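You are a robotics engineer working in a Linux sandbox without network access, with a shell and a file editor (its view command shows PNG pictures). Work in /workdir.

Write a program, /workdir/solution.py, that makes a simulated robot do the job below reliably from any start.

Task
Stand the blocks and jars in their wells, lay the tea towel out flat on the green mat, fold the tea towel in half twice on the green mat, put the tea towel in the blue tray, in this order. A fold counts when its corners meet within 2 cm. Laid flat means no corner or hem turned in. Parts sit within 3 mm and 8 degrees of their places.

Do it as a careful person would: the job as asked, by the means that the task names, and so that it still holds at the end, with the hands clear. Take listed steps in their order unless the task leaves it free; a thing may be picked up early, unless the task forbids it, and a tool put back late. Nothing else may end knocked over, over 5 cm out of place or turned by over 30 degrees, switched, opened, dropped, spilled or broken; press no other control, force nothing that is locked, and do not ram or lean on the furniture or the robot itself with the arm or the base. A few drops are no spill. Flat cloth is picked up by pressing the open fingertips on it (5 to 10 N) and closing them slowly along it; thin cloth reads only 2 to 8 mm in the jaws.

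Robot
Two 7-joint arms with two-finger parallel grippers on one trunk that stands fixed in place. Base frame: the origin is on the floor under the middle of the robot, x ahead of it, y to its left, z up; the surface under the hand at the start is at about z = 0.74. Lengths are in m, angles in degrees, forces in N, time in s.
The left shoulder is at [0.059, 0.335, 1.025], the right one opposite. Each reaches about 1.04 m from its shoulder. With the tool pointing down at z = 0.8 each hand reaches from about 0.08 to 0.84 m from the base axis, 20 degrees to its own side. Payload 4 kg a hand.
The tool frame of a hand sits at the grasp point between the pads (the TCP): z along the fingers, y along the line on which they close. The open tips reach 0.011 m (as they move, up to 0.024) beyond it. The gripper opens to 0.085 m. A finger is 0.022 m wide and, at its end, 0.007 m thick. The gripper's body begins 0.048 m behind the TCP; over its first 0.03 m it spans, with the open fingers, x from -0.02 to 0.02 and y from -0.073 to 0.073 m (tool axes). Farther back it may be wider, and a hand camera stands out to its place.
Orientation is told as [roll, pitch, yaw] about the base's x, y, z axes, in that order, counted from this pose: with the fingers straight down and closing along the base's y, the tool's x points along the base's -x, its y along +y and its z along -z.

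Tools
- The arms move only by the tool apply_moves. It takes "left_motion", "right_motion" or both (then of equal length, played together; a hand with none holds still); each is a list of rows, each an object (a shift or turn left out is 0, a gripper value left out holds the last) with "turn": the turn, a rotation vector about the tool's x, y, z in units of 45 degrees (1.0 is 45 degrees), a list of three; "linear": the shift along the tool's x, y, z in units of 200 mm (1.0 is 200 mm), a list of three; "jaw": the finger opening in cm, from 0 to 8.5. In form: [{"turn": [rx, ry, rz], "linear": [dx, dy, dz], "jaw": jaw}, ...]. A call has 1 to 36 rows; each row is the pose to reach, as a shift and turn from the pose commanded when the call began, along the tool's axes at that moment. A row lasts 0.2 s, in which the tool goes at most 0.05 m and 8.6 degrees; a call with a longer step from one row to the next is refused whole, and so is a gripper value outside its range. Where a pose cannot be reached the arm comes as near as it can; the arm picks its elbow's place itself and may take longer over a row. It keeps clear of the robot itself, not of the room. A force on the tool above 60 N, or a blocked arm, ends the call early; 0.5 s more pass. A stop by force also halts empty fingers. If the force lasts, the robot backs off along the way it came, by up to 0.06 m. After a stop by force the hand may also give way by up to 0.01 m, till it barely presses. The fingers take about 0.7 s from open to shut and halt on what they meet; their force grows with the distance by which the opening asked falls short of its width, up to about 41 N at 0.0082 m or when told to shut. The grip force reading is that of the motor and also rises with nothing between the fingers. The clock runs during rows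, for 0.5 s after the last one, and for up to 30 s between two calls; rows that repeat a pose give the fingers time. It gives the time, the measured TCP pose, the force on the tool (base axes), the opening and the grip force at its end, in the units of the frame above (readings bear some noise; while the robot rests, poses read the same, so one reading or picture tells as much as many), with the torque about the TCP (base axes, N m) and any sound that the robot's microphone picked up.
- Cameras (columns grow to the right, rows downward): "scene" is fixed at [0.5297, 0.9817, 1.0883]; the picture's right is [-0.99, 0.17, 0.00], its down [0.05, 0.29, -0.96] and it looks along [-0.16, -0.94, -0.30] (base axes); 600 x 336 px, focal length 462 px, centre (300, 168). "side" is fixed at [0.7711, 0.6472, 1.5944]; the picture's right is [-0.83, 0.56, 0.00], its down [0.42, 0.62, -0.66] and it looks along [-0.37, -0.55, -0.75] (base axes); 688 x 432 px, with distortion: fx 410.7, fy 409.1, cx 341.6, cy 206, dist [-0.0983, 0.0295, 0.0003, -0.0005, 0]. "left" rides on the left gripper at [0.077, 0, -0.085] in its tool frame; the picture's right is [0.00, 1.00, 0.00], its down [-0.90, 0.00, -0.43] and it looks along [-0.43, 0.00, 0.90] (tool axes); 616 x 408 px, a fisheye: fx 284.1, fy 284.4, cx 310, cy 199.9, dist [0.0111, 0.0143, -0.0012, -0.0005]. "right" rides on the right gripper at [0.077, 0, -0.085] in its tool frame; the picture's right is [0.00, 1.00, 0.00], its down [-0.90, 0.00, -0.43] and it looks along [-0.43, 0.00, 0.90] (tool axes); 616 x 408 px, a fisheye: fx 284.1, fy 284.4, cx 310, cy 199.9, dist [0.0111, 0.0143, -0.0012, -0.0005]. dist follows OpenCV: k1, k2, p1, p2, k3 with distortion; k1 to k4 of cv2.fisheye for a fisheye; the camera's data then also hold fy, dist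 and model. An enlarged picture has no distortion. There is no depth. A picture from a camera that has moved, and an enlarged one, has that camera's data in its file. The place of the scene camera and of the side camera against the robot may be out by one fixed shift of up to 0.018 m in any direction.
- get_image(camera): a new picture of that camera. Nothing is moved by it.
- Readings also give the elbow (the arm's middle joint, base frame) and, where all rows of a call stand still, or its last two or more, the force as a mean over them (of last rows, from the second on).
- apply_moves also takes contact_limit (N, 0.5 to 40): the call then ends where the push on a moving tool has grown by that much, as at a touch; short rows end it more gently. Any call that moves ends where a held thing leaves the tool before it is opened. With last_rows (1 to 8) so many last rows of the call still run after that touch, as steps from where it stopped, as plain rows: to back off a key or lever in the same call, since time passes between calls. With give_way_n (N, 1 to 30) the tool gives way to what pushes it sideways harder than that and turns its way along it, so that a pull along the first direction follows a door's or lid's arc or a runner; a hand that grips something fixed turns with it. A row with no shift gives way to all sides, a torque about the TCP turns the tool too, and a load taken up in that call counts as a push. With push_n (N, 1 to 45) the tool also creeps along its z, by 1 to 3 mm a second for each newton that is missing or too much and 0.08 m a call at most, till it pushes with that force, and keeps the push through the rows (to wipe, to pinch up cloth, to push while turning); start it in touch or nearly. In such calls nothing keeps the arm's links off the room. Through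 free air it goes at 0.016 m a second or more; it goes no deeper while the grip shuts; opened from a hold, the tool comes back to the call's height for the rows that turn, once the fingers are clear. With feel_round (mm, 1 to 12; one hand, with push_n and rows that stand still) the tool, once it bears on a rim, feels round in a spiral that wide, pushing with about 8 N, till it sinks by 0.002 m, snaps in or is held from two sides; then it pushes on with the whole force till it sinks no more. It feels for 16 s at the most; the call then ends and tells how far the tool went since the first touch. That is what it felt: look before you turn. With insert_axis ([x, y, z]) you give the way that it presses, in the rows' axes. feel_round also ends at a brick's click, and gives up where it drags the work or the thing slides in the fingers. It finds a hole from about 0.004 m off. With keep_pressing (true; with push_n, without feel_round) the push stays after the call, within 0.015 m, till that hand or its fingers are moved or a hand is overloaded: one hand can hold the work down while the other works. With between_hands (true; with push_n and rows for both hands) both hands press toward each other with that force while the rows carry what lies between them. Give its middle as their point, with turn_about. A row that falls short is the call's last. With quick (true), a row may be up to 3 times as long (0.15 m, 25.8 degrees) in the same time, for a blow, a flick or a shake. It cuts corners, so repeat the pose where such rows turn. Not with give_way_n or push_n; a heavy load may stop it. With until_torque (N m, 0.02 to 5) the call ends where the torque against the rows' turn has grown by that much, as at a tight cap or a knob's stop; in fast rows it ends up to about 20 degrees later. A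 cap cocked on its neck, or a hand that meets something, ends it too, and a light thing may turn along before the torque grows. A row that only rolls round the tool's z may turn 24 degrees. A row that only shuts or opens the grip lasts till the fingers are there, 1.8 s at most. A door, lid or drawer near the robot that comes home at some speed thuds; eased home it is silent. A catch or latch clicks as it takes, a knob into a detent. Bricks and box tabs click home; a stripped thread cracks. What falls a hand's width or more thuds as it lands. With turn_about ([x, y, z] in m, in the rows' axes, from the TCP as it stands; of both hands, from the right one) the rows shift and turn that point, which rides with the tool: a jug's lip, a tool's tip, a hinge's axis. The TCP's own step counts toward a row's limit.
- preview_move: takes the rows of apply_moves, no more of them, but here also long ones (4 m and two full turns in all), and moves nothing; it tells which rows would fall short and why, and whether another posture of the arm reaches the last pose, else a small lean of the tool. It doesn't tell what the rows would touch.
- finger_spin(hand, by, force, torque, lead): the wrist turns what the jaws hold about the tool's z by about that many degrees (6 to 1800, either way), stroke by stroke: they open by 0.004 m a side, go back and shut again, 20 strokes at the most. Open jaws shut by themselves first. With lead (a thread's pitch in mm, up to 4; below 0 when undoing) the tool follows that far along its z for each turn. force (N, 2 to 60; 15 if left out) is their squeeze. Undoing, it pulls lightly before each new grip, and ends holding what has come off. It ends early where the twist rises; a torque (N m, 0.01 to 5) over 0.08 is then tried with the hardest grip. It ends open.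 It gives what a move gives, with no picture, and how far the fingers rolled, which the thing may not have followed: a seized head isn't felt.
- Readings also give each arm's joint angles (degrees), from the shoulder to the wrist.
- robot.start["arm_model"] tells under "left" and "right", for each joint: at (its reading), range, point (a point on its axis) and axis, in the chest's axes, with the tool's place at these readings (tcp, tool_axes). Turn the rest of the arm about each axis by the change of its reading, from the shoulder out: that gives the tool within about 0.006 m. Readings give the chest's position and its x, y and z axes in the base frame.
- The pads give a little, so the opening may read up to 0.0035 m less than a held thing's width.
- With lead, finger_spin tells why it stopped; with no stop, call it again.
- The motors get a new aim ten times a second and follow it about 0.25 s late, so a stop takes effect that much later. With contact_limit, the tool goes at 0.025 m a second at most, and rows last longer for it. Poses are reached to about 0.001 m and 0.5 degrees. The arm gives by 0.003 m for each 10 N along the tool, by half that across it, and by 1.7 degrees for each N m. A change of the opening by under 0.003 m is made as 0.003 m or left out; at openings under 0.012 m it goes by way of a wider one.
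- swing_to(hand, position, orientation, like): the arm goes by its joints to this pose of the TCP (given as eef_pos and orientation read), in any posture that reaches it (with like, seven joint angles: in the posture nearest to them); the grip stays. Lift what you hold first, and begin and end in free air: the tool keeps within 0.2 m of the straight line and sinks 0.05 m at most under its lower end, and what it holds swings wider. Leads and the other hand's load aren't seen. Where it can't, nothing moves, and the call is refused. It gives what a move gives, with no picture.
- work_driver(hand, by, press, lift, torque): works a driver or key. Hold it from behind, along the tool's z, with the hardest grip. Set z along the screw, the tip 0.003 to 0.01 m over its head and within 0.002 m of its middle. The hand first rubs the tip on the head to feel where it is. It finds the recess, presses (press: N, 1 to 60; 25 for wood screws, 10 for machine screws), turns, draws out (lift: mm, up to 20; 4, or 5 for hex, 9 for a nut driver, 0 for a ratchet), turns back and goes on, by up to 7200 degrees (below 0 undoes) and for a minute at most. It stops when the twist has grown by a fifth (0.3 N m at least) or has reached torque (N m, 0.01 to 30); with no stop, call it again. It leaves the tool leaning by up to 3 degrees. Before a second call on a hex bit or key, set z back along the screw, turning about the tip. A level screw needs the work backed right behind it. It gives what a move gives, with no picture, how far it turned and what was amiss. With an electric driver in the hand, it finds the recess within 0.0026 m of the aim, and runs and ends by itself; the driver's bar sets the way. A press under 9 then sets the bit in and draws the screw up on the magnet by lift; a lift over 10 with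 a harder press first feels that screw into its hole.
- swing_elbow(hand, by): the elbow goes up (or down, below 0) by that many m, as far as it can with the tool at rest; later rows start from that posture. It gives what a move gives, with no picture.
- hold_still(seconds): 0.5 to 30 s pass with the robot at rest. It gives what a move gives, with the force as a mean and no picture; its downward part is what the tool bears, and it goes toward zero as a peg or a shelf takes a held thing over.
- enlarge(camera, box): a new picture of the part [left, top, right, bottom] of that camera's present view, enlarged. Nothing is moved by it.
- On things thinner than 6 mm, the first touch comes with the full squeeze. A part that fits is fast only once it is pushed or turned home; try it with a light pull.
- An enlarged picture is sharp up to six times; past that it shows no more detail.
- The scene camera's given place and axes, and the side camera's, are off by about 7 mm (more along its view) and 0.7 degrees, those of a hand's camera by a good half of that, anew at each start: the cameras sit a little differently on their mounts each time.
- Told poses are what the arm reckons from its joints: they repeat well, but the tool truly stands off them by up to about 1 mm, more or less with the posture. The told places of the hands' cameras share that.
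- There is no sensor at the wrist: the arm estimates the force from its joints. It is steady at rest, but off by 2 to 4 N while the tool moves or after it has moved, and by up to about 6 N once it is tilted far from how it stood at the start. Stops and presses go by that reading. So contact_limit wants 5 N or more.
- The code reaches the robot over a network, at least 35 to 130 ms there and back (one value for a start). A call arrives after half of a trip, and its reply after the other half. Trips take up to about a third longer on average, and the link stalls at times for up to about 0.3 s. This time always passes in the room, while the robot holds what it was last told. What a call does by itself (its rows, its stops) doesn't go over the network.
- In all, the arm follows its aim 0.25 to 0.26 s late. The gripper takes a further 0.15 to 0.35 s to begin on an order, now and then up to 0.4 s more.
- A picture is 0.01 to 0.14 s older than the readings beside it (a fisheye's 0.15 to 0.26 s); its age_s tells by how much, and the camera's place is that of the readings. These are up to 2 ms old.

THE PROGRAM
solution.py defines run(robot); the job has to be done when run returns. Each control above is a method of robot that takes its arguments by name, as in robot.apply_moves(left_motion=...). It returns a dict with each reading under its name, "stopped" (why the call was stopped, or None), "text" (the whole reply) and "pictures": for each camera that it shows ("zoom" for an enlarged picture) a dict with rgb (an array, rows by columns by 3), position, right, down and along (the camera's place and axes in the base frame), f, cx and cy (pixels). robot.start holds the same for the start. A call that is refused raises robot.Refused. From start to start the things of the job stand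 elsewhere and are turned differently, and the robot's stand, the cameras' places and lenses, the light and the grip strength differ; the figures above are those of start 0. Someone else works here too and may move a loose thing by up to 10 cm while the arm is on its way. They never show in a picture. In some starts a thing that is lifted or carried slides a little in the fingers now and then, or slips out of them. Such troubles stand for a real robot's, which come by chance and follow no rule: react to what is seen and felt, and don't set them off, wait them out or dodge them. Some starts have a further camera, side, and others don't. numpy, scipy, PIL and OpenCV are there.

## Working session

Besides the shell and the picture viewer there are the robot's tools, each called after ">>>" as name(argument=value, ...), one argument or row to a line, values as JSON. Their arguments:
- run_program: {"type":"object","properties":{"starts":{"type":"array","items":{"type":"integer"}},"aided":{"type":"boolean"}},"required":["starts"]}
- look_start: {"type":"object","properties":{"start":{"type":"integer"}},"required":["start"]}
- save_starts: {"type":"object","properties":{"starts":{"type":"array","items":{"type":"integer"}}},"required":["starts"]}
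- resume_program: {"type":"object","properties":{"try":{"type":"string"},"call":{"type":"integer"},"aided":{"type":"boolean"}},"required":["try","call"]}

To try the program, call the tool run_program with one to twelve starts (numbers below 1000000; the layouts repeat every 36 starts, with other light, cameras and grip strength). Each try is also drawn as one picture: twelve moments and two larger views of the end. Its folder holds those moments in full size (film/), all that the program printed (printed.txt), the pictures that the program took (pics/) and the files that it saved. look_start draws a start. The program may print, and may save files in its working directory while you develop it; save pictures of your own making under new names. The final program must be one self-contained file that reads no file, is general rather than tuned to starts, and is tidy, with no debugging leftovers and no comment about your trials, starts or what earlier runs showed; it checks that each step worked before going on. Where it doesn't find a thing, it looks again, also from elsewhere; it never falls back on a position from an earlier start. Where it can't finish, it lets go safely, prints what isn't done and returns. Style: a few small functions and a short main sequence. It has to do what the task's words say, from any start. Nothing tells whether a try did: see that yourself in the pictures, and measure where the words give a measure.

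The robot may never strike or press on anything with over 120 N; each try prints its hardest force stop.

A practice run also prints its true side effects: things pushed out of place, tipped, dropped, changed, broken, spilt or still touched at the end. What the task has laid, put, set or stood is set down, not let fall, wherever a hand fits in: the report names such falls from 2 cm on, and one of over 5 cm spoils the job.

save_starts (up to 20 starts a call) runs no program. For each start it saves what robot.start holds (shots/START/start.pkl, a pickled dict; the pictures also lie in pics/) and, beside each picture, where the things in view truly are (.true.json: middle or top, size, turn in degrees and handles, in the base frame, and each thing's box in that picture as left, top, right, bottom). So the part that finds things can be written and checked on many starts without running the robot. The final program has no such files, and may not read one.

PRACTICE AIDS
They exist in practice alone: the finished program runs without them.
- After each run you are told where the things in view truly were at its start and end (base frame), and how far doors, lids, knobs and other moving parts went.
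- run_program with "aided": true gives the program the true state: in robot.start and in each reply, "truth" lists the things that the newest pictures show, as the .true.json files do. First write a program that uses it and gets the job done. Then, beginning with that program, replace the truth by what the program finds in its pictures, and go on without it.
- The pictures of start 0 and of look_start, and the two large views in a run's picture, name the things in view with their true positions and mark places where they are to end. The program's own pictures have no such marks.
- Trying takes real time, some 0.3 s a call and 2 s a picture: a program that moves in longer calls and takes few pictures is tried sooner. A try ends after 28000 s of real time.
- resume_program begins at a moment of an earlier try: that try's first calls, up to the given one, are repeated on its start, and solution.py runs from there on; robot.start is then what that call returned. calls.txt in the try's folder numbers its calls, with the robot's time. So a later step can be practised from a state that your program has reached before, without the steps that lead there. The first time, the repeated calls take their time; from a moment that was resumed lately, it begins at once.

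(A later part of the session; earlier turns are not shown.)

```bash
cd /workdir; sed -n 1,420p src/towel.py
```

```text
# ---------------------------------------------------------------- seeing the towel

TOWEL_LONG, TOWEL_SHORT = 0.456, 0.316
STRIPE_INSET = 0.019
PRINT_PITCH, PRINT_MARGIN = np.array([0.0845, 0.088]), np.array([0.059, 0.07])


@dataclass
class Tip:
    """A point of the towel's outline. At a true corner `hem` runs along the striped hem and `side` down the other."""
    place: np.ndarray
    hem: np.ndarray
    side: np.ndarray
    likeness: float

    @property
    def is_corner(self):
        return self.likeness > 0.75


@dataclass
class Hem:
    """A long hem of the spread towel: its left and right ends, and by how much cloth is missing at its worst spot."""
    ends: tuple
    fault: float

    @property
    def middle(self):
        return (self.ends[0].place + self.ends[1].place) / 2

    @property
    def length(self):
        return np.linalg.norm(self.ends[0].place - self.ends[1].place)

    @property
    def outward(self):
        return -unit(self.ends[0].side + self.ends[1].side)


class Towel:
    """The towel as seen from above."""

    def __init__(self, view, mat):
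        self.top = top = TopView(view, mat.place(0.08), (0.64, 0.80))
        rgb = cv2.GaussianBlur(top.rgb, (0, 0), 0.8)
        red, blue = tints(rgb)
        local = mat.local(top.xy)
        on_table = (local[..., 0] > -MAT_SIZE[0] / 2 - 0.02) & (local[..., 1] < MAT_SIZE[1] / 2 + 0.005)
        self.orange = (red > 0.75) & (blue < -0.1) & on_table
        pale = (red > 0.22) & (blue > 0) & (rgb[..., 1] > 10) & on_table
        tray = opened((blue > 0.27) & (red < 0.2) & (rgb[..., 2] > 40) & on_table & (local[..., 1] < -0.1), 7)
        self.tray_edge = local[tray, 1].max(initial=-1.0)
        self.mask = ndimage.binary_fill_holes(largest(opened(~opened(~(pale | self.orange), 5), 5)))
        self.area = self.mask.sum() * 1e-6
        if self.area < 0.008:
            raise Trouble("the towel is not in view")
        self.orange &= self.mask
        self.dark = self.mask & (rgb[..., 1] < 0.5 * np.median(rgb[self.mask, 1]))
        self.rim = top.place(outline(self.mask))
        self.middle = top.xy[self.mask].mean(0)
        self.is_cut_off = ndimage.binary_dilation(self.mask, iterations=6)[top.rgb.sum(2) == 0].any()
        self.motifs = self.find_motifs()
        self.tips = list(self.find_tips(22, 125))
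        self.tips += [tip for tip in self.find_tips(50, 120)
                      if all(np.linalg.norm(tip.place - other.place) > 0.035 for other in self.tips)]
        self.corners = [tip for tip in self.tips if tip.is_corner]

    def find_tips(self, arm, widest):
        """The points at which the outline, taken `arm` millimetres to either side, makes an angle under `widest`."""
        run = np.concatenate([[0], np.cumsum(np.linalg.norm(np.diff(self.rim, axis=0), axis=1))])
        rim = np.column_stack([np.interp(np.arange(0, run[-1], 0.001), run, self.rim[:, k]) for k in (0, 1)])
        rim = ndimage.gaussian_filter1d(rim, 1.0, axis=0, mode="wrap")
        on, back = (np.roll(rim, -steps, axis=0) - rim for steps in (arm, -arm))
        angle = np.degrees(np.arctan2(on[:, 1] * back[:, 0] - on[:, 0] * back[:, 1], (on * back).sum(1))) % 360
        for i in np.flatnonzero((angle == ndimage.minimum_filter1d(angle, 35, mode="wrap")) & (angle < widest)):
            sides = [unit(rim[(i + (arm + 8) * way) % len(rim)] - rim[(i + (arm - 16) * way) % len(rim)]) for way in (1, -1)]
            options = [Tip(rim[i], hem, side, self.corner_likeness(rim[i], hem, side))
                       for hem, side in (sides, sides[::-1])]
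            yield max(options, key=lambda tip: tip.likeness)

    def corner_likeness(self, place, hem, side):
        """Near 1 for a right angle with the stripe along `hem`; more if the print is in its place, less if too near."""
        def orange(along, inward):
            return self.top.read(self.orange, place + along[:, None, None] * hem + inward[:, None] * side)
        along = np.linspace(0.005, 0.035, 11)
        stripe = orange(along, STRIPE_INSET + np.linspace(-0.004, 0.004, 9)).max(1).mean()
        stray = orange(along, np.array([0.006, 0.033])).mean()
        pumpkin = orange(np.linspace(0.05, 0.075, 6), np.linspace(0.06, 0.085, 6)).mean()
        too_near = orange(np.linspace(0.004, 0.026, 6), np.linspace(0.055, 0.085, 6)).mean()
        return stripe - stray - 2 * max(abs(hem @ side) - 0.25, 0) + 0.3 * min(pumpkin, 0.5) - min(3 * too_near, 0.5)

    def find_motifs(self):
        """The middles of the printed pumpkins and bats."""
        labels, _ = ndimage.label(ndimage.binary_fill_holes(self.orange | self.dark))
        spots = [self.top.xy[box][labels[box] == i + 1] for i, box in enumerate(ndimage.find_objects(labels))]
        return np.array([spot.mean(0) for spot in spots if len(spot) > 120 and np.ptp(spot, axis=0).max() < 0.05
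                         and np.linalg.eigvalsh(np.cov(spot.T))[0] > 0.0026 ** 2]).reshape(-1, 2)

    def frame(self):
        """The middle of the smallest rectangle round the towel and the direction of its side nearest to y."""
        middle, _, angle = cv2.minAreaRect(np.float32(self.rim * 1000))
        return np.array(middle) / 1000, direction(wrap(angle, 90) + 90)

    def edge(self, start, way):
        """Where the cloth ends, going from a point on it."""
        line = start + np.arange(0, 0.5, 0.0005)[:, None] * way
        return line[np.argmax(self.top.read(self.mask, line) < 0.5)]

    def long_hems(self):
        """Pairs of tips that look like the two ends of a striped hem, the most convincing first."""
        found = []
        for corner in self.corners:
            for tip in self.tips:
                chord = tip.place - corner.place
                if not 0.33 < np.linalg.norm(chord) < TOWEL_LONG + 0.035 or unit(chord) @ corner.hem < 0.88:
                    continue
                inward = left_of(unit(chord)) * np.sign(left_of(chord) @ corner.side)
                band = np.linspace(corner.place, tip.place, 40)[:, None] + np.linspace(-0.02, 0.05, 36)[:, None] * inward
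                stripe = self.top.read(self.orange, band).max(1).mean()
                if not (tip.is_corner and tip.hem @ unit(chord) < -0.8 and tip.side @ inward > 0):
                    tip = Tip(tip.place, -unit(chord), inward, 0.0)
                found.append((stripe + 0.5 * tip.is_corner + 3 * min(np.linalg.norm(chord), 0.45), corner, tip))
        return [pair for _, *pair in sorted(found, key=lambda entry: -entry[0])]

    def ear(self, held, outward):
        """The corner at the other end of the long hem from a held one, on the towel laid double along its diagonal."""
        tips = [tip for tip in self.tips if 0.3 < np.linalg.norm(held - tip.place) < 0.48
                and (tip.place - held) @ outward > 0.12]
        if not tips:
            raise Trouble("the towel's next corner does not show")
        tip = max(tips, key=lambda tip: tip.likeness + 2 * tip.hem @ unit(held - tip.place))
        hem = unit(held - tip.place)
        return tip if tip.likeness > 0.5 and tip.hem @ hem > 0.8 else Tip(
            tip.place, hem, left_of(hem) * np.sign(left_of(hem) @ -outward), 0.0)

    def spread_hems(self):
        """The near and the far hem, judged by where the print says they should be; none unless all the print shows."""
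        if len(self.motifs) != 15:
            return []
        lengthwise = self.frame()[1]
        columns = self.motifs[np.argsort(self.motifs @ lengthwise)].reshape(5, 3, 2)
        seen = np.concatenate([column[np.argsort(-column @ left_of(lengthwise))] for column in columns])
        own = np.array(list(product(range(-2, 3), range(-1, 2)))) * PRINT_PITCH
        steps = [np.linalg.norm(np.diff(seen.reshape(5, 3, 2), axis=k), axis=2) - PRINT_PITCH[k] for k in (0, 1)]
        in_order = max(np.abs(step).max() for step in steps) < 0.02
        return [self.hem_by_print(own, seen, row) for row in (-1, 1)] if in_order else []

    def hem_by_print(self, own, seen, row):
        def edge_point(spot):
            """Where a spot of the towel's edge should lie, going by the motifs near it, and the towel's axes there."""
            weights = np.exp(-np.linalg.norm(own - spot, axis=1, keepdims=True) / 0.06)
            fit = np.linalg.lstsq(weights * np.insert(own - spot, 2, 1, axis=1), weights * seen)[0]
            nearest = np.argmin(np.linalg.norm(own - spot, axis=1))
            axes = np.array([unit(fit[0]), unit(fit[1])])
            return seen[nearest] + (spot - own[nearest]) @ axes, axes

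        def missing(point):
            return np.linalg.norm(self.rim - point, axis=1).min() * (self.top.read(self.mask, point[None])[0] < 0.5)

        half = np.array([TOWEL_LONG, row * TOWEL_SHORT]) / 2
        spots = [half * (share, 1) for share in np.linspace(-1, 1, 11)] + [half * (end, share) for end in (1, -1) for share in (0, 0.5)]
        ends = []
        for end in (1, -1):
            corner, axes = edge_point(half * (end, 1))
            inward = -end * axes[0], -row * axes[1]
            ends.append(Tip(self.rim[np.argmin(np.linalg.norm(self.rim - corner + 0.02 * sum(inward), axis=1))], *inward, 1.0))
        return Hem(tuple(ends), max(missing(edge_point(spot)[0]) for spot in spots))


# ---------------------------------------------------------------- handling the towel

TOUCH_Z = 0.762
PINCH = 0.05


@dataclass
class Pinch:
    """Fingers set down `width` apart about `middle`; while they close along `way` the hand shifts by `shift`."""
    middle: np.ndarray
    way: np.ndarray
    yaw: float = -180.0
    shift: float = 0.0
    width: float = PINCH
    hem: np.ndarray = None
    tilt: float = 0.0


def edge_pinch(place, inward, yaw, tilt, depth=0.036, width=0.045):
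    """One finger pins the layers down while the other, from beside their edge, sweeps them up against it."""
    return Pinch(place + (depth - width / 2) * inward, inward, yaw, width / 2, width, tilt=tilt)


def corner_pinch(tip):
    width = VAR['width']
    return Pinch(tip.place + (width / 2 + 0.006) * tip.hem + 0.011 * tip.side, tip.hem, shift=width / 2, width=width, hem=tip.hem)


def tip_pinch(place, inward):
    return Pinch(place + (PINCH / 2 + 0.006) * inward, inward, hem=inward)


class TowelWork:
    def __init__(self, arms, eyes, mat):
        self.arms, self.eyes, self.mat = arms, eyes, mat
        self.bed = mat
        self.square = {}

    def look(self, hand, ahead=0.0, left=0.0):
        view = self.eyes[hand].look(at(self.mat.place(ahead, left), TABLE_Z), self.mat.turn - 180, 0.40, 38, 11)
        towel = Towel(view, self.mat)
        dbg_towel(self, towel)
        return towel

    def survey(self):
        """Looks at the towel, and keeps the place where it is to lie clear of the tray."""
        park(self.arms, "right")
        towel = self.look("left")
        if towel.is_cut_off:
            towel = self.look("left", *np.clip(self.mat.local(towel.middle), -0.15, 0.2))
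        shift = np.clip(towel.tray_edge + 0.015 + TOWEL_LONG / 2, self.mat.local(self.bed.middle)[1], 0.042)
        self.bed = Mat(self.mat.place(0, shift), self.mat.turn)
        return towel

    def touch_down(self, pinches):
        """Sets the fingertips on the cloth."""
        poses = {}
        for hand, pinch in pinches.items():
            yaw = easy_yaw(hand, pinch.middle, heading(pinch.way) + 90, near=pinch.yaw)
            if pinch.hem is not None:
                self.square[hand] = yaw - wrap(heading(pinch.hem) - heading(-SIDE[hand] * self.mat.left))
            pose = Pose(at(pinch.middle, TOUCH_Z + 0.004 * (pinch.width < 0.04 or pinch.tilt > 0)), yaw, pinch.way * pinch.tilt, pinch.width)
            pose = reachable(hand, pose, left_of(pinch.way))
            poses[hand] = pose.moved(-0.02 * at(pose.axes[:2, 2], 0) + 0.0001 * np.linalg.norm(pose.lean) * UP)
        for hand in sorted(poses, key=lambda hand: hand != "left"):
            self.arms.travel(hand, reachable(hand, poses[hand].moved(0.06 * UP)))
        self.arms.go({hand: pose.moved(0.01 * UP) for hand, pose in poses.items()})
        self.arms.move(poses, step=0.005)

    def work_fingers(self, pinches, shares, push):
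        """Closes or spreads the fingertips along the cloth; a share is the opening as a part of the pinch's width."""
        paths = {}
        for hand, pinch in pinches.items():
            here = self.arms.pose(hand)
            paths[hand] = [here.moved(at(pinch.way, 0) * pinch.shift * (shares[0] - share), jaw=pinch.width * share)
                           for share in shares]
        self.arms.play(paths, push_n=push)

    def pinch(self, pinches):
        self.touch_down(pinches)
        self.work_fingers(pinches, (1, 1, 0.66, 0.33, 0, 0), 7)
        if max(self.arms.width(hand) for hand in pinches) > 0.01:
            self.arms.rest()
        self.check_hold(pinches)

    def check_hold(self, hands):
        for hand in hands:
            if self.arms.width(hand) < 0.0009:
                raise Trouble(f"the {hand} hand has no cloth")

    def rise(self, height, hands=HANDS):
        self.arms.go({hand: reachable(hand, self.arms.pose(hand).moved(height * UP)) for hand in hands}, step=0.035)

    def release(self, hands=HANDS):
        self.arms.set_jaws({hand: 0.035 for hand in hands})
        self.rise(0.06, hands)

    def carry(self, middles, line, span=None, step=0.03):
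        """Takes both hands through the middle points, on `line` (from right to left); `span` also squares them up."""
        poses = {hand: self.arms.pose(hand) for hand in HANDS}
        between = poses["left"].pos - poses["right"].pos
        half = at(line, 0) * (span or np.linalg.norm(between)) / 2
        yaws = self.square if span else {hand: pose.yaw + wrap(heading(line) - heading(between))
                                         for hand, pose in poses.items()}
        self.arms.go({hand: [reachable(hand, Pose(middle + SIDE[hand] * half, yaws[hand])) for middle in middles]
                      for hand in HANDS}, step=step)
        self.check_hold(HANDS)

    def stretch(self, line, most):
        """Moves the hands apart till the cloth between them is just taut."""
        def apart(by):
            return {hand: self.arms.pose(hand).moved(at(line, 0) * SIDE[hand] * by / 2) for hand in HANDS}

        self.arms.move(apart(most), step=0.004, contact_limit=5)
        log('taut', float(np.linalg.norm(self.arms.pose('left').pos-self.arms.pose('right').pos)), self.arms.force('left'), self.arms.force('right'))
        self.arms.move(apart(-0.01))

    def drape(self, end, way, line, hang, travel, span=None, land=0.0):
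        """Lets what hangs from both hands trail onto the table, the hands going along `way` to `end`."""
        start, top = end - way * travel, TABLE_Z + hang + 0.025
        here = (self.arms.pose("left").pos + self.arms.pose("right").pos) / 2
        self.carry(np.linspace(at((here[:2] + 2 * start) / 3, top + 0.03), at(start, top), 3), line, span)
        if span:
            self.stretch(line, 0.12)
        else:
            self.arms.rest()
        slope = np.linspace(at(start + way * 0.03, top - 0.03), at(end - way * 0.03, TOUCH_Z + 0.028), 6)
        if land:
            self.carry([*slope, at(end + way * 0.012, TOUCH_Z + 0.028)], line, step=0.02)
            self.arms.go({hand: self.arms.pose(hand).moved(at(-0.012 * way - SIDE[hand] * land * line, -0.021)) for hand in HANDS}, step=0.008)
        else:
            self.carry([*slope, at(end, TOUCH_Z + 0.009)], line, step=0.02)

    def hand_for(self, tip):
        """The hand that can hold a tip with its hem running toward the other hand."""
        return "left" if tip.hem @ self.mat.left < 0 else "right"

    def trail(self, hand, hang):
        """Hangs the towel from one hand, at most `hang` long, and trails it onto the mat toward that hand's side."""
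        ahead = np.clip(0.47 - self.mat.middle[0], -0.07, 0.05)

        def stations(*places):
            return {hand: [reachable(hand, Pose(at(self.bed.place(ahead, SIDE[hand] * left), TABLE_Z + hang + rise), self.square[hand]))
                           for left, rise in places]}

        self.rise(0.1, [hand])
        self.arms.go(stations((-0.12, -0.2), (-0.12, -0.08), (-0.12, 0.04)), step=0.035)
        self.arms.rest(1.0)
        self.arms.go(stations((-0.07, -0.01), (0.06, -0.11), (0.20, -0.21)), step=0.022)
        self.check_hold([hand])

    def take_tail(self, hand):
        """Takes the end of the towel that trails from the other hand."""
        towel = self.look(hand, self.mat.local(self.arms.pose(OTHER[hand]).pos[:2])[0], SIDE[hand] * 0.08)
        tail = towel.rim[np.argmax(SIDE[hand] * towel.rim @ self.mat.left)]
        if SIDE[hand] * self.bed.local(tail)[1] < -0.08:
            raise Trouble("the towel does not hang out")
        tips = [tip for tip in towel.corners if np.linalg.norm(tip.place - tail) < 0.03]
        if tips and -SIDE[hand] * tips[0].hem @ self.mat.left > 0.3:
            self.pinch({hand: corner_pinch(tips[0])})
        else:
            nearby = towel.mask & (np.linalg.norm(towel.top.xy - tail, axis=2) < 0.06)
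            self.pinch({hand: tip_pinch(tail, unit(towel.top.xy[nearby].mean(0) - tail))})
        self.rise(0.12, [hand])

    def stir(self, towel):
        """Lifts a heap that shows no corner by an outlying point and lets it trail down again."""
        tip = max(towel.tips, key=lambda tip: np.linalg.norm(tip.place - towel.middle) + 0.05 * tip.likeness)
        hand = "left" if self.bed.local(tip.place)[1] > 0 else "right"
        park(self.arms, OTHER[hand])
        self.pinch({hand: tip_pinch(tip.place, unit(tip.hem + tip.side))})
        self.trail(hand, 0.46)
        end = self.arms.pose(hand).pos[:2] - SIDE[hand] * 0.04 * self.mat.left + 0.1 * self.mat.ahead
        self.arms.go({hand: reachable(hand, Pose(at(end, TOUCH_Z + 0.012), self.square[hand]))}, step=0.02)
        self.release([hand])

    def pull_out(self, towel):
        """Gets from a corner to the spread towel: by way of the diagonal to a long hem, and by that onto the mat."""
        def body_side(tip):
            return np.sign(left_of(tip.hem) @ tip.side) * SIDE[self.hand_for(tip)]

        tip = max(towel.corners, key=lambda tip: tip.likeness + 0.1 * body_side(tip))
        hand, way = self.hand_for(tip), self.mat.ahead * body_side(tip)
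        park(self.arms, OTHER[hand])
        self.pinch({hand: corner_pinch(tip)})
        self.trail(hand, 0.51)
        self.take_tail(OTHER[hand])
        near_end = max(-0.16, 0.34 - self.mat.middle[0])
        end = self.bed.place(near_end + 0.36 if body_side(tip) > 0 else -0.14)
        self.drape(end, way, self.mat.left, 0.25, 0.36, 0.36)
        self.release([OTHER[hand]])
        held = self.arms.pose(hand).pos[:2]
        ear = self.look(OTHER[hand], self.mat.local(end - 0.16 * way)[0], -SIDE[hand] * 0.05).ear(held, -way)
        self.pinch({OTHER[hand]: corner_pinch(ear)})
        self.lay_out(-way)

    def lay_out(self, way):
        """Lays the towel on the mat by the long hem that the hands hold, that hem leading along `way`."""
        self.rise(0.08)
        away = way @ self.mat.ahead > 0
        end = self.bed.middle + way * (TOWEL_SHORT / 2 + (0.02 if away else -0.008))
        room = self.mat.local(end)[0] + 0.2 if away else 0.86 - end[0]
        if room < 0.37:
            end, room = end + way * (0.37 - room), 0.37
        self.drape(end, way, self.mat.left, 0.285, min(room, 0.44), 0.29, VAR['land'])
        here = {hand: replace(self.arms.pose(hand), jaw=None) for hand in HANDS}
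        outward = {hand: at(SIDE[hand] * self.mat.left, 0) for hand in HANDS}
        self.arms.play({hand: [here[hand]] * 2 + [replace(here[hand], jaw=VAR['width'] * share) for share in (0.5, 1, 1)]
                        + [here[hand].moved(outward[hand] * shift) for shift in np.arange(0.006, 0.034 + VAR['land'], 0.006)]
                        for hand in HANDS}, push_n=4)
        self.rise(0.06)

    def lay_by_hem(self, ends):
        ends = dict(zip(HANDS, sorted(ends, key=lambda tip: -tip.place @ self.mat.left)))
        between = ends["left"].place - ends["right"].place
        self.pinch({hand: corner_pinch(tip) for hand, tip in ends.items()})
        self.lay_out(self.mat.ahead * np.sign(left_of(between) @ (ends["left"].side + ends["right"].side)))

    def slide(self, hem, least):
        """Presses on both ends of a hem and draws it taut and outward, to its place on the mat or else by `least`.

        What is tucked under at the towel's other end rolls out as it follows."""
        way = self.mat.ahead * np.sign(hem.outward @ self.mat.ahead)
        goal = self.bed.middle + way * max(TOWEL_SHORT / 2, (hem.middle - self.bed.middle) @ way + least)
        self.touch_down({hand: Pinch(tip.place + 0.034 * tip.hem + 0.014 * tip.side, tip.hem, width=0.04)
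                         for hand, tip in zip(HANDS, hem.ends)})
        shifts = {hand: goal + SIDE[hand] * self.mat.left * (TOWEL_LONG / 2 + 0.004) - tip.place for hand, tip in zip(HANDS, hem.ends)}
        rows = min(2 + int(max(map(np.linalg.norm, shifts.values())) / 0.006), 30)
        self.arms.play({hand: [self.arms.pose(hand).moved(at(shift * share, 0)) for share in (0, 0, *np.linspace(0, 1, rows))]
                        for hand, shift in shifts.items()}, push_n=5)
        self.rise(0.06)

    def is_on_bed(self, hem):
        return hem.length > TOWEL_LONG - 0.009 and all(
            (np.abs(self.mat.local(tip.place)) < MAT_SIZE / 2 - 0.003).all() and abs(self.bed.local(tip.place)[1]) < TOWEL_LONG / 2 + 0.012
            for tip in hem.ends)

    def flatten_step(self, towel, history):
        """Does what the towel needs next to lie flat on the mat, and names that; None if it lies so."""
        hems = sorted(towel.spread_hems(), key=lambda hem: hem.fault)
        if hems and hems[1].fault < 0.007:
            if all(map(self.is_on_bed, hems)):
                return None
            if history[-4:] != ["slide"] * 4:
                self.slide(min(hems, key=lambda hem: (hem.middle - self.bed.middle) @ hem.outward + hem.length), 0.0)
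                return "slide"
        elif hems and hems[0].fault < 0.013 and hems[1].fault < 0.03 and history[-2:] != ["slide"] * 2:
            room = 0.2 - (hems[0].middle - self.mat.middle) @ hems[0].outward
            self.slide(hems[0], min(0.02 + 2 * hems[1].fault, room + 0.04 * (hems[0].outward[0] > 0)))
```

```bash
cd /workdir; sed -n 420,530p src/towel.py; echo ------; cat src/dev.py; echo -----; cat src/e7.py; echo -----; cat src/e8.py; cat build.sh sh.sh tl.sh lib.sh; cat /tmp/z.py
```

```text
            self.slide(hems[0], min(0.02 + 2 * hems[1].fault, room + 0.04 * (hems[0].outward[0] > 0)))
            return "slide"
        ends = [hem.ends for hem in hems if hem.fault < 0.02] or [pair for pair in towel.long_hems() if pair[1].is_corner]
        if ends and towel.area > 0.06 and history[-6:].count("lay") < 3:
            self.lay_by_hem(ends[0])
            return "lay"
        self.pull_out(towel) if towel.corners else self.stir(towel)
        return "pull"

    def flatten(self):
        history = []
        while len(history) < VAR['steps']:
            towel = self.survey()
            try:
                history.append(self.flatten_step(towel, history))
            except Trouble as trouble:
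                print(f"Trying again: {trouble}.")
                log('TROUBLE', trouble)
                history.append("mishap")
                self.put_down()
            log('==', history[-1])
            if history[-1] is None:
                return towel
        raise Trouble("the towel does not lie flat")

    def put_down(self):
        """After a mishap, lowers onto the mat whatever cloth the hands still hold, and lets go."""
        holding = [hand for hand in HANDS if 0.0009 < self.arms.width(hand) < 0.015]
        high = [hand for hand in holding if self.arms.pose(hand).pos[2] > TOUCH_Z + 0.03]
        for hand in HANDS:
            if hand not in holding:
                self.arms.set_jaws({hand: 0.035})
                park(self.arms, hand)
        if high:
            over = {hand: reachable(hand, Pose(at(self.bed.place(-0.03, SIDE[hand] * 0.14), self.arms.pose(hand).pos[2]), self.arms.yaw[hand])) for hand in high}
            down = {hand: reachable(hand, Pose(at(self.bed.place(0.08, SIDE[hand] * 0.14), TOUCH_Z + 0.015), self.arms.yaw[hand])) for hand in high}
            self.arms.move({hand: [over[hand], down[hand]] for hand in high}, step=0.025)
        if holding:
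            self.release(holding)

    def fold_across(self, towel):
        """Pinches both long hems at their middles, lifts the towel so that it hangs double and lays it down."""
        middle, lengthwise = towel.frame()
        motifs = towel.motifs
        column = motifs[np.argsort(np.abs((motifs - middle) @ lengthwise))[:3]]
        near, centre, far = column[np.argsort(column @ self.mat.ahead)]
        pinches = {}
        for hand, motif in (("left", far), ("right", near)):
            outward = unit(motif - centre)
            pinches[hand] = Pinch(towel.edge(motif, outward) - 0.015 * outward, left_of(unit(far - near)))
        log('fold1 aims',pinches['left'].middle,pinches['right'].middle)
        self.pinch(pinches)
        self.rise(0.25)
        way = self.mat.left * (1 if self.mat.middle[1] < 0.1 else -1)
        halfway = self.bed.place(-0.005, np.clip(0.05 - self.bed.middle[1], -0.01, 0.04))
        self.drape(halfway + 0.15 * way, way, self.mat.ahead, 0.215, 0.30)
        self.release()

    def fold_again(self, towel):
        middle, line = towel.frame()
        across = left_of(line)
        pinches = {}
        for hand, outward, yaw in (("left", line, -90), ("right", -line, -270)):
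            spot = towel.edge(middle, outward) - 0.018 * outward
            pinches[hand] = Pinch((towel.edge(spot, across) + towel.edge(spot, -across)) / 2, across, yaw, width=0.055)
        log('fold2 aims',pinches['left'].middle,pinches['right'].middle,towel.motifs)
        self.pinch(pinches)
        self.rise(0.17)
        end = self.mat.place(-0.11, np.clip(-self.mat.middle[1], -0.05, 0.05))
        self.drape(end, -self.mat.ahead, self.mat.left, 0.145, 0.23)
        self.release()

    def find_tray(self):
        park(self.arms, "right")
        spot = self.mat.place(-0.05, -0.33)
        for _ in range(4):
            top = TopView(self.eyes["left"].look(at(spot, 0.77), -90, 0.36, 38, 25), spot, (0.7, 0.7), 0.77)
            red, blue = tints(cv2.GaussianBlur(top.rgb, (0, 0), 1.0))
            patch = largest(opened((blue > 0.27) & (red < 0.25) & (top.rgb[..., 2] > 50), 5))
            if patch.sum() < 3000:
                spot = spot - 0.12 * self.mat.left
                continue
            middle, size, angle = cv2.minAreaRect(np.float32(top.place(outline(patch)) * 1000))
            spot = np.array(middle) / 1000
            log('TRAY',spot,size,angle)
            if min(size) > 195 and max(size) > 260:
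                return spot, direction(wrap(angle + 90 * (size[1] > size[0]) - 90, 180) + 90)
        raise Trouble("the blue tray was not found")

    def into_tray(self):
        tray, line = self.find_tray()
        towel = self.survey()
        middle, along = towel.frame()
        inward = -left_of(along)
        pinches = {}
        for hand, outward, yaw in (("left", along, -90), ("right", -along, -270)):
            spot = towel.edge(towel.edge(middle, outward) - 0.02 * outward, -inward)
            pinches[hand] = Pinch(spot + VAR['inset'] * inward, inward, yaw, width=0.05)
        self.pinch(pinches)
        dbg_truth(self,'tray pinch')
        self.rise(0.17)
        way = left_of(line)
        self.drape(tray + 0.055 * way, way, line, 0.15, 0.20)
        dbg_truth(self,'tray laid')
        self.work_fingers(pinches, (0, 0.33, 0.66, 1), 4)
        self.rise(0.08)
        park(self.arms, "right")
        self.eyes["left"].look(at(tray, TABLE_Z), -90, 0.33, 30, 25)
        dbg_truth(self,'end')
------

# ======== dev only
import time, pickle, os, sys
def log(*a):
    with open('log.txt','a') as f: print(*[np.round(x,4).tolist() if isinstance(x,np.ndarray) else (round(x,4) if isinstance(x,float) else x) for x in a], file=f)
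class Spy:
    def __init__(s, robot): s._r=robot; s.start=robot.start; s.Refused=robot.Refused; s.n=0
    def __getattr__(s, name):
        def f(**kw):
            t=time.time(); s.n+=1
            try: out=getattr(s._r,name)(**kw)
            except s.Refused as e:
                log('#',s.n,name,'REFUSED',e); raise
            extra=[l[:150] for l in out['text'].split('\n') if 'short' in l or 'sound' in l or 'felt' in l]
            hs=[h for h in HANDS if h+'_motion' in kw or kw.get('hand')==h]
            st=' | '.join('%s %s %s F%s w%.4f g%.0f e%s'%(h[0],out[h+'_eef_pos'],out[h+'_orientation'],out[h+'_ft_force'],out[h+'_width'],out[h+'_grip_force'],np.round(out[h+'_elbow'],2).tolist()) for h in hs).replace(', ',' ')
            log('#',s.n,name if name!='apply_moves' else 'mv','%.0fs'%(time.time()-t),out.get('time_s') or '',st,(out.get('stopped') or '')[:70],extra or '')
            s.last=out
            return out
        return f
def start_arms(robot):
    a=Arms(Spy(robot))
    if 'left_eef_pos' not in robot.start or robot.start['time_s']>0:
        a.rest()
        for h,s in (('left',-1),('right',1)):
            az=heading(a.pose(h).pos[:2]-SHOULDER[h][:2]); a.yaw[h]=az-180+s*(-1)*0+ (a.reading[h+'_joint angles'][6]*s)
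    return a
def truth_towel(a, cam='side'):
    o=a.robot.get_image(camera=cam)
    t=[t for t in o['truth'] if t['name']=='tea towel'][0]
    log('TOWEL',t['own_corners'],t['lies_open'],t['top_z']); return np.array(t['own_corners'])
def dbg_truth(w, tag=''):
    if 'truth' not in w.arms.robot.start: return
    o=w.arms.robot.get_image(camera='side' if 'side' in w.arms.robot.start['pictures'] else 'scene')
    for t in o.get('truth',[]):
        if t['name']=='tea towel': log('TOWEL',tag,str((np.array(t['own_corners'])*1000).round().astype(int).tolist()).replace(', ',' '),t['lies_open'],t['top_z'])
def draw_towel(t):
    im=np.clip(t.top.rgb,0,255).astype(np.uint8)[...,::-1].copy(); px=lambda p: tuple(((p-t.top.corner)*1000).round().astype(int).tolist())
    cv2.polylines(im,[((t.rim-t.top.corner)*1000).round().astype(np.int32)],True,(255,0,255),1)
    for k in t.tips:
        cv2.circle(im,px(k.place),6,(0,0,255) if k.is_corner else (255,0,0),2); cv2.line(im,px(k.place),px(k.place+0.03*k.hem),(0,255,255),1)
    for a,b in t.long_hems()[:1]: cv2.line(im,px(a.place),px(b.place),(255,255,0),1)
    return im.transpose(1,0,2)[::-1,::-1][20:-10,50:-80].copy()
def dbg_towel(w,t):
    n=w.arms.robot.n; cv2.imwrite('t%03d.jpg'%n,draw_towel(t))
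    log('SEE',n,'area %.2f'%(t.area/TOWEL_LONG/TOWEL_SHORT),'tips',[round(float(k.likeness),2) for k in t.tips],'motifs',len(t.motifs),'hems',[(round(h.fault*1000),round(h.length*1000)) for h in t.spread_hems()],'cut' if t.is_cut_off else '')
    for x in w.arms.robot.last.get('truth',[]):
        if x['name']=='tea towel':
            c=np.array(x['own_corners'])*1000; d=lambda i,j:int(np.linalg.norm(c[i]-c[j]))
            log('TOWEL',str(c.round().astype(int).tolist()).replace(', ',' '),x['lies_open'],x['top_z'],'| 01',d(0,1),'23',d(2,3),'12',d(1,2),'30',d(3,0))
def draw_things(view,things):
    im=np.clip(view.rgb,0,255).astype(np.uint8)[...,::-1].copy(); im[view.clear<0.5]//=2
    for t in things:
        _,_,px,n=t.model.sighted(view,t.axes[None],t.place[None])
        for p,q in zip(px,n):
            d=left_of(q)*2; cv2.line(im,tuple(np.int32((p-d)*16).tolist()),tuple(np.int32((p+d)*16).tolist()),(255,0,0),1,cv2.LINE_AA,4)
    return im
def dbg_parts(w,tag,parts,views,prior=None):
    n=w.arms.robot.n; cv2.imwrite('p%03d_%s.jpg'%(n,tag),np.hstack([cv2.resize(draw_things(v,parts),(616,616)) for v in views]))
    T=[t for t in w.arms.robot.last.get('truth',[]) if 'ink' in t['name'] or t['name'].endswith('block')]
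    pickle.dump(dict(views=[({k:v for k,v in x.picture.items() if k!='rgb'},) for x in views],mount=w.eye.mount,gain=w.eye.gain,tool=w.arms.pose(HAND).__dict__,width=w.arms.width(HAND),parts=[(p.kind.name,p.axes,p.place) for p in parts],holder=(w.holder.axes,w.holder.place),truth=T),open('p%03d_%s.pkl'%(n,tag),'wb'))
    if tag=='wells': return
    if not parts: log(tag,n,'nothing')
    for p in parts:
        c=p.point([-0.0057*(p.kind.period==120)*-1,0,0.021 if p.kind.is_jar else 0.02]); s='%s %d %s tilt %.0f sc %.2f'%(tag,n,p.kind.name[:5],p.tilt,p.score(views))
        if T:
            q=min(T,key=lambda t:np.linalg.norm(t['centre']-c))
            s+=' | %s tilt %d d %s yaw %.1f'%(q['name'][:5],q['tilt'],((c-q['centre'])*1000).round(1).tolist(),wrap(heading(p.axes[:,0])-q['yaw'],30))
        if prior: A=w.arms.pose(HAND).axes; s+=' | slid %s %s'%((A.T@(p.point(UP*HEAD_HEIGHT)-prior.point(UP*HEAD_HEIGHT))*1000).round(1).tolist(),np.degrees(A.T@Rotation.from_matrix(p.axes@prior.axes.T).as_rotvec()).round(1).tolist())
        log(s)
def resumed(robot, r):
    import re, glob, json
    r='/workdir/runs/'+r; L=open(r+'/log.txt').read(); cals=re.findall(r'CAL (\[.*?\]) (\[.*?\])',L); b=eval(cals[0][1]); mat=Mat(np.array(b[3:5]),b[5])
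    arms=start_arms(robot); robot.start['pictures']=dict(robot.start.get('pictures') or {})
    eyes={}; Z=sorted(glob.glob(r+'/pics/*zoom.png'))
    for h,(a,b),z in zip(HANDS,cals,(Z[0],Z[8])):
        o=arms.robot.get_image(camera=h); robot.start['pictures'][h]=o['pictures'][h]
        e=eyes[h]=Eye(arms,h); e.mount=np.r_[np.radians(eval(a)),eval(b)[:3]]
        d={k:np.array(v) if isinstance(v,list) else v for k,v in json.load(open(z[:-4]+'.json')).items()}; d['rgb']=cv2.imread(z)[...,::-1].copy(); v=View(d); e.gain=MAT_COLOUR/np.median(v.rgb[green_patch(v)],0)
    if 'truth' in o: robot.start['truth']=o['truth']
    return arms,eyes,mat
RUN=int(os.path.basename(os.getcwd())[:3])
-----
START=int(os.getcwd().split('start')[-1]); K=START//36
VAR={'inset':0.029 if START%2 else 0.017, 'width':0.04 if K==2 else 0.05, 'land':0.012 if START%2 else 0.0, 'steps':7}
def run(robot):
    arms=start_arms(robot)
    try:
        if K==0:
            eye=Eye(arms,'left'); park(arms,'right')
            mat=eye.calibrate(eye.find_mat([(0.5, 0.1), (0.45, 0.4), (0.45, -0.15)]), 0.02, STATIONS["left"])
            global SEARCH_SPOTS; SEARCH_SPOTS=SEARCH_SPOTS[:3]
            return PartsWork(arms,eye,mat).fill_wells()
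        eyes,mat=set_up_eyes(arms); w=TowelWork(arms,eyes,mat); log(VAR)
        t=w.flatten(); log('== FLAT'); w.fold_across(t); t=w.survey(); log('== FOLD1'); w.fold_again(t); w.survey(); log('== FOLD2'); w.into_tray()
    except Exception as e:
        import traceback; log(traceback.format_exc()[-500:])
-----
VARS=[dict(d=0.02,width=0.072,inn=0.018,push=7),dict(d=0.026,width=0.085,inn=0.022,push=7)]
VAR=VARS[RUN%2]
def transfer(self):
    tray, line = self.find_tray()
    towel = self.survey()
    middle, along = towel.frame()
    inward = left_of(along)
    pinches = {}
    for hand, yaw in (("left", -135), ("right", -225)):
        b=unit(inward-SIDE[hand]*along); corner=towel.rim[np.argmin(towel.rim@b)]
        pinches[hand] = Pinch(corner+VAR['d']*b,left_of(b),yaw,0,VAR['width'])
    global TOUCH_Z; z=TOUCH_Z; TOUCH_Z=0.7405+tip_reach(VAR['width']); self.touch_down(pinches); TOUCH_Z=z
    self.eyes['left'].picture(self.arms.pose('left').pos-0.02*UP,25)
    self.arms.play({h:[self.arms.pose(h).moved(at(-SIDE[h]*along*VAR['inn']*(1-s),0),jaw=VAR['width']*s) for s in (1,1,.9,.8,.7,.6,.45,.3,.15,0,0)] for h in HANDS},push_n=VAR['push'])
    dbg_truth(self,'pinched'); self.eyes['left'].picture(self.arms.pose('left').pos-0.02*UP,25); self.eyes['right'].picture(self.arms.pose('right').pos-0.02*UP,25)
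    self.arms.go({h:replace(self.arms.pose(h).moved(0.17*UP),lean=np.zeros(2)) for h in HANDS},step=0.025)
    dbg_truth(self,'lifted'); self.eyes['left'].picture(self.arms.pose('left').pos-0.05*UP,35)
    way=-left_of(line); L=0.158-0.025; start=tray-0.09*way; end=start+(L+0.012)*way
    self.carry([at(start,0.77+L+0.05)],line); self.arms.rest(1.0)
    self.carry([at(start,0.772+L+0.012),*np.linspace(at(start+0.01*way,0.772+L),at(end,0.774),6)],line,step=0.015)
    dbg_truth(self,'laid')
    self.arms.play({h:[self.arms.pose(h).moved(at(SIDE[h]*line*VAR['inn']*s,0),jaw=0.045*s) for s in (0,.25,.5,.75,1,1)] for h in HANDS},push_n=3)
    dbg_truth(self,'opened')
    self.rise(0.08)
    park(self.arms, "right")
    self.eyes["left"].look(at(tray, TABLE_Z), -90, 0.33, 30, 25)
    dbg_truth(self,'end')
def run(robot):
    try:
        arms,eyes,mat=resumed(robot,'021_start49'); w=TowelWork(arms,eyes,mat); log(VAR); transfer(w)
    except Exception as e:
        import traceback; log(traceback.format_exc()[-700:])
cd /workdir; cat src/core.py src/vision.py src/seeing.py $(ls src/parts.py 2>/dev/null) src/towel.py src/dev.py src/$1.py > solution.py; python3 -c "import solution" 2>&1 | grep -v "getcwd\|START\|int()" | tail -3; python3 -m pyflakes solution.py 2>/dev/null | head
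#!/bin/bash
# short log of run dirs
cd /workdir; for R in "$@"; do echo "--- $R"; grep -B1 "^TOWEL [a-z]\|^{\|Trace\|Error\|Trouble" $R/log.txt | grep -v "get_image\|^--" | cut -c1-200;  grep "mv" $R/log.txt | grep " w0.00" | head -2 | sed 's/ e\[[^]]*\]//g' | cut -c1-220; done
#!/bin/bash
# towel logs of run number $1
cd /workdir; date
for R in runs/$1_*; do echo "--- $R"; grep -v "^#" $R/log.txt | grep -v "${2:-ZZZ}" | cut -c1-200; grep "short\|REFUSED\|force" $R/log.txt | sed 's/F\[[^]]*\]//g' | cut -c1-330; done
cd /workdir; cat src/core.py src/vision.py src/seeing.py $(ls src/parts.py 2>/dev/null) src/towel.py > /tmp/lib.py; echo "def log(*a): print(*a)" >> /tmp/lib.py; cat src/off.py >> /tmp/lib.py
cat >> /tmp/lib.py <<'F'
def draw(view,things,im=None,z=1):
    im=bgr(view.rgb) if im is None else im
    im[view.clear<0.5]//=2
    im=cv2.resize(im,None,fx=z,fy=z,interpolation=cv2.INTER_CUBIC)
    for t in things:
        _,_,px,n=t.model.sighted(view,t.axes[None],t.place[None])
        for p,q in zip((px+0.5)*z-0.5,n):
            d=left_of(q)*1.5*z**0.5; cv2.line(im,tuple(np.int32((p-d)*16).tolist()),tuple(np.int32((p+d)*16).tolist()),(255,0,0),1,cv2.LINE_AA,4)
    return im
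def oview(d,C): return View(d,*C,hand_boxes(pose_from(d['tool'],d['axes'],0),WIDE)[:4])
F
import sys,re; sys.path[:0]=['/workdir','/tmp']
from lib import *
def setup(r):
    L=open(r+'/log.txt').read(); cals=re.findall(r'CAL (\[.*?\]) (\[.*?\])',L); M=[np.r_[np.radians(eval(a)),eval(b)[:3]] for a,b in cals]; b=eval(cals[0][1]); mat=Mat(np.array(b[3:5]),b[5])
    Z=sorted(glob.glob(r+'/pics/*zoom.png')); gain=balanced(pic(Z[0])); gain=(gain.rgb.mean((0,1))/gain.picture['rgb'].mean((0,1)))
    ns=[int(x) for x in re.findall(r'^# (\d+) enlarge',L,re.M)]
    return L,M,mat,gain,dict(zip(ns,Z))
def view_at(r,n,h=0):
    L,M,mat,gain,Z=setup(r); return View(pic(Z[n]),M[h],gain),mat
def truth_at(r,n):
    L=open(r+'/log.txt').read(); m=re.search(r'SEE %d area.*\nTOWEL (\[\[.*?\]\])'%n,L); return np.array(eval(m[1].replace(' ',',')))/1000
if __name__=='__main__':
    ims=[]
    for a in sys.argv[1:]:
        r,s,n=a.split(':'); r=f'runs/{r}_start{s}'; v,mat=view_at(r,int(n)); C=truth_at(r,int(n))
        for c in C:
            g=np.dstack(np.meshgrid(np.linspace(.06,-.06,360),np.linspace(.06,-.06,360)))[...,::-1]+c[:2]
            im=bgr(sample(v.rgb,v.project(np.insert(g,2,0.742,axis=2)))); cv2.circle(im,(180,180),3,(255,0,0),-1); cv2.putText(im,f'{s}:{n} z{c[2]*1000:.0f}',(5,20),0,.6,(0,255,255),2); ims.append(im)
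    mont(ims,8,'v/m.png',240)
```

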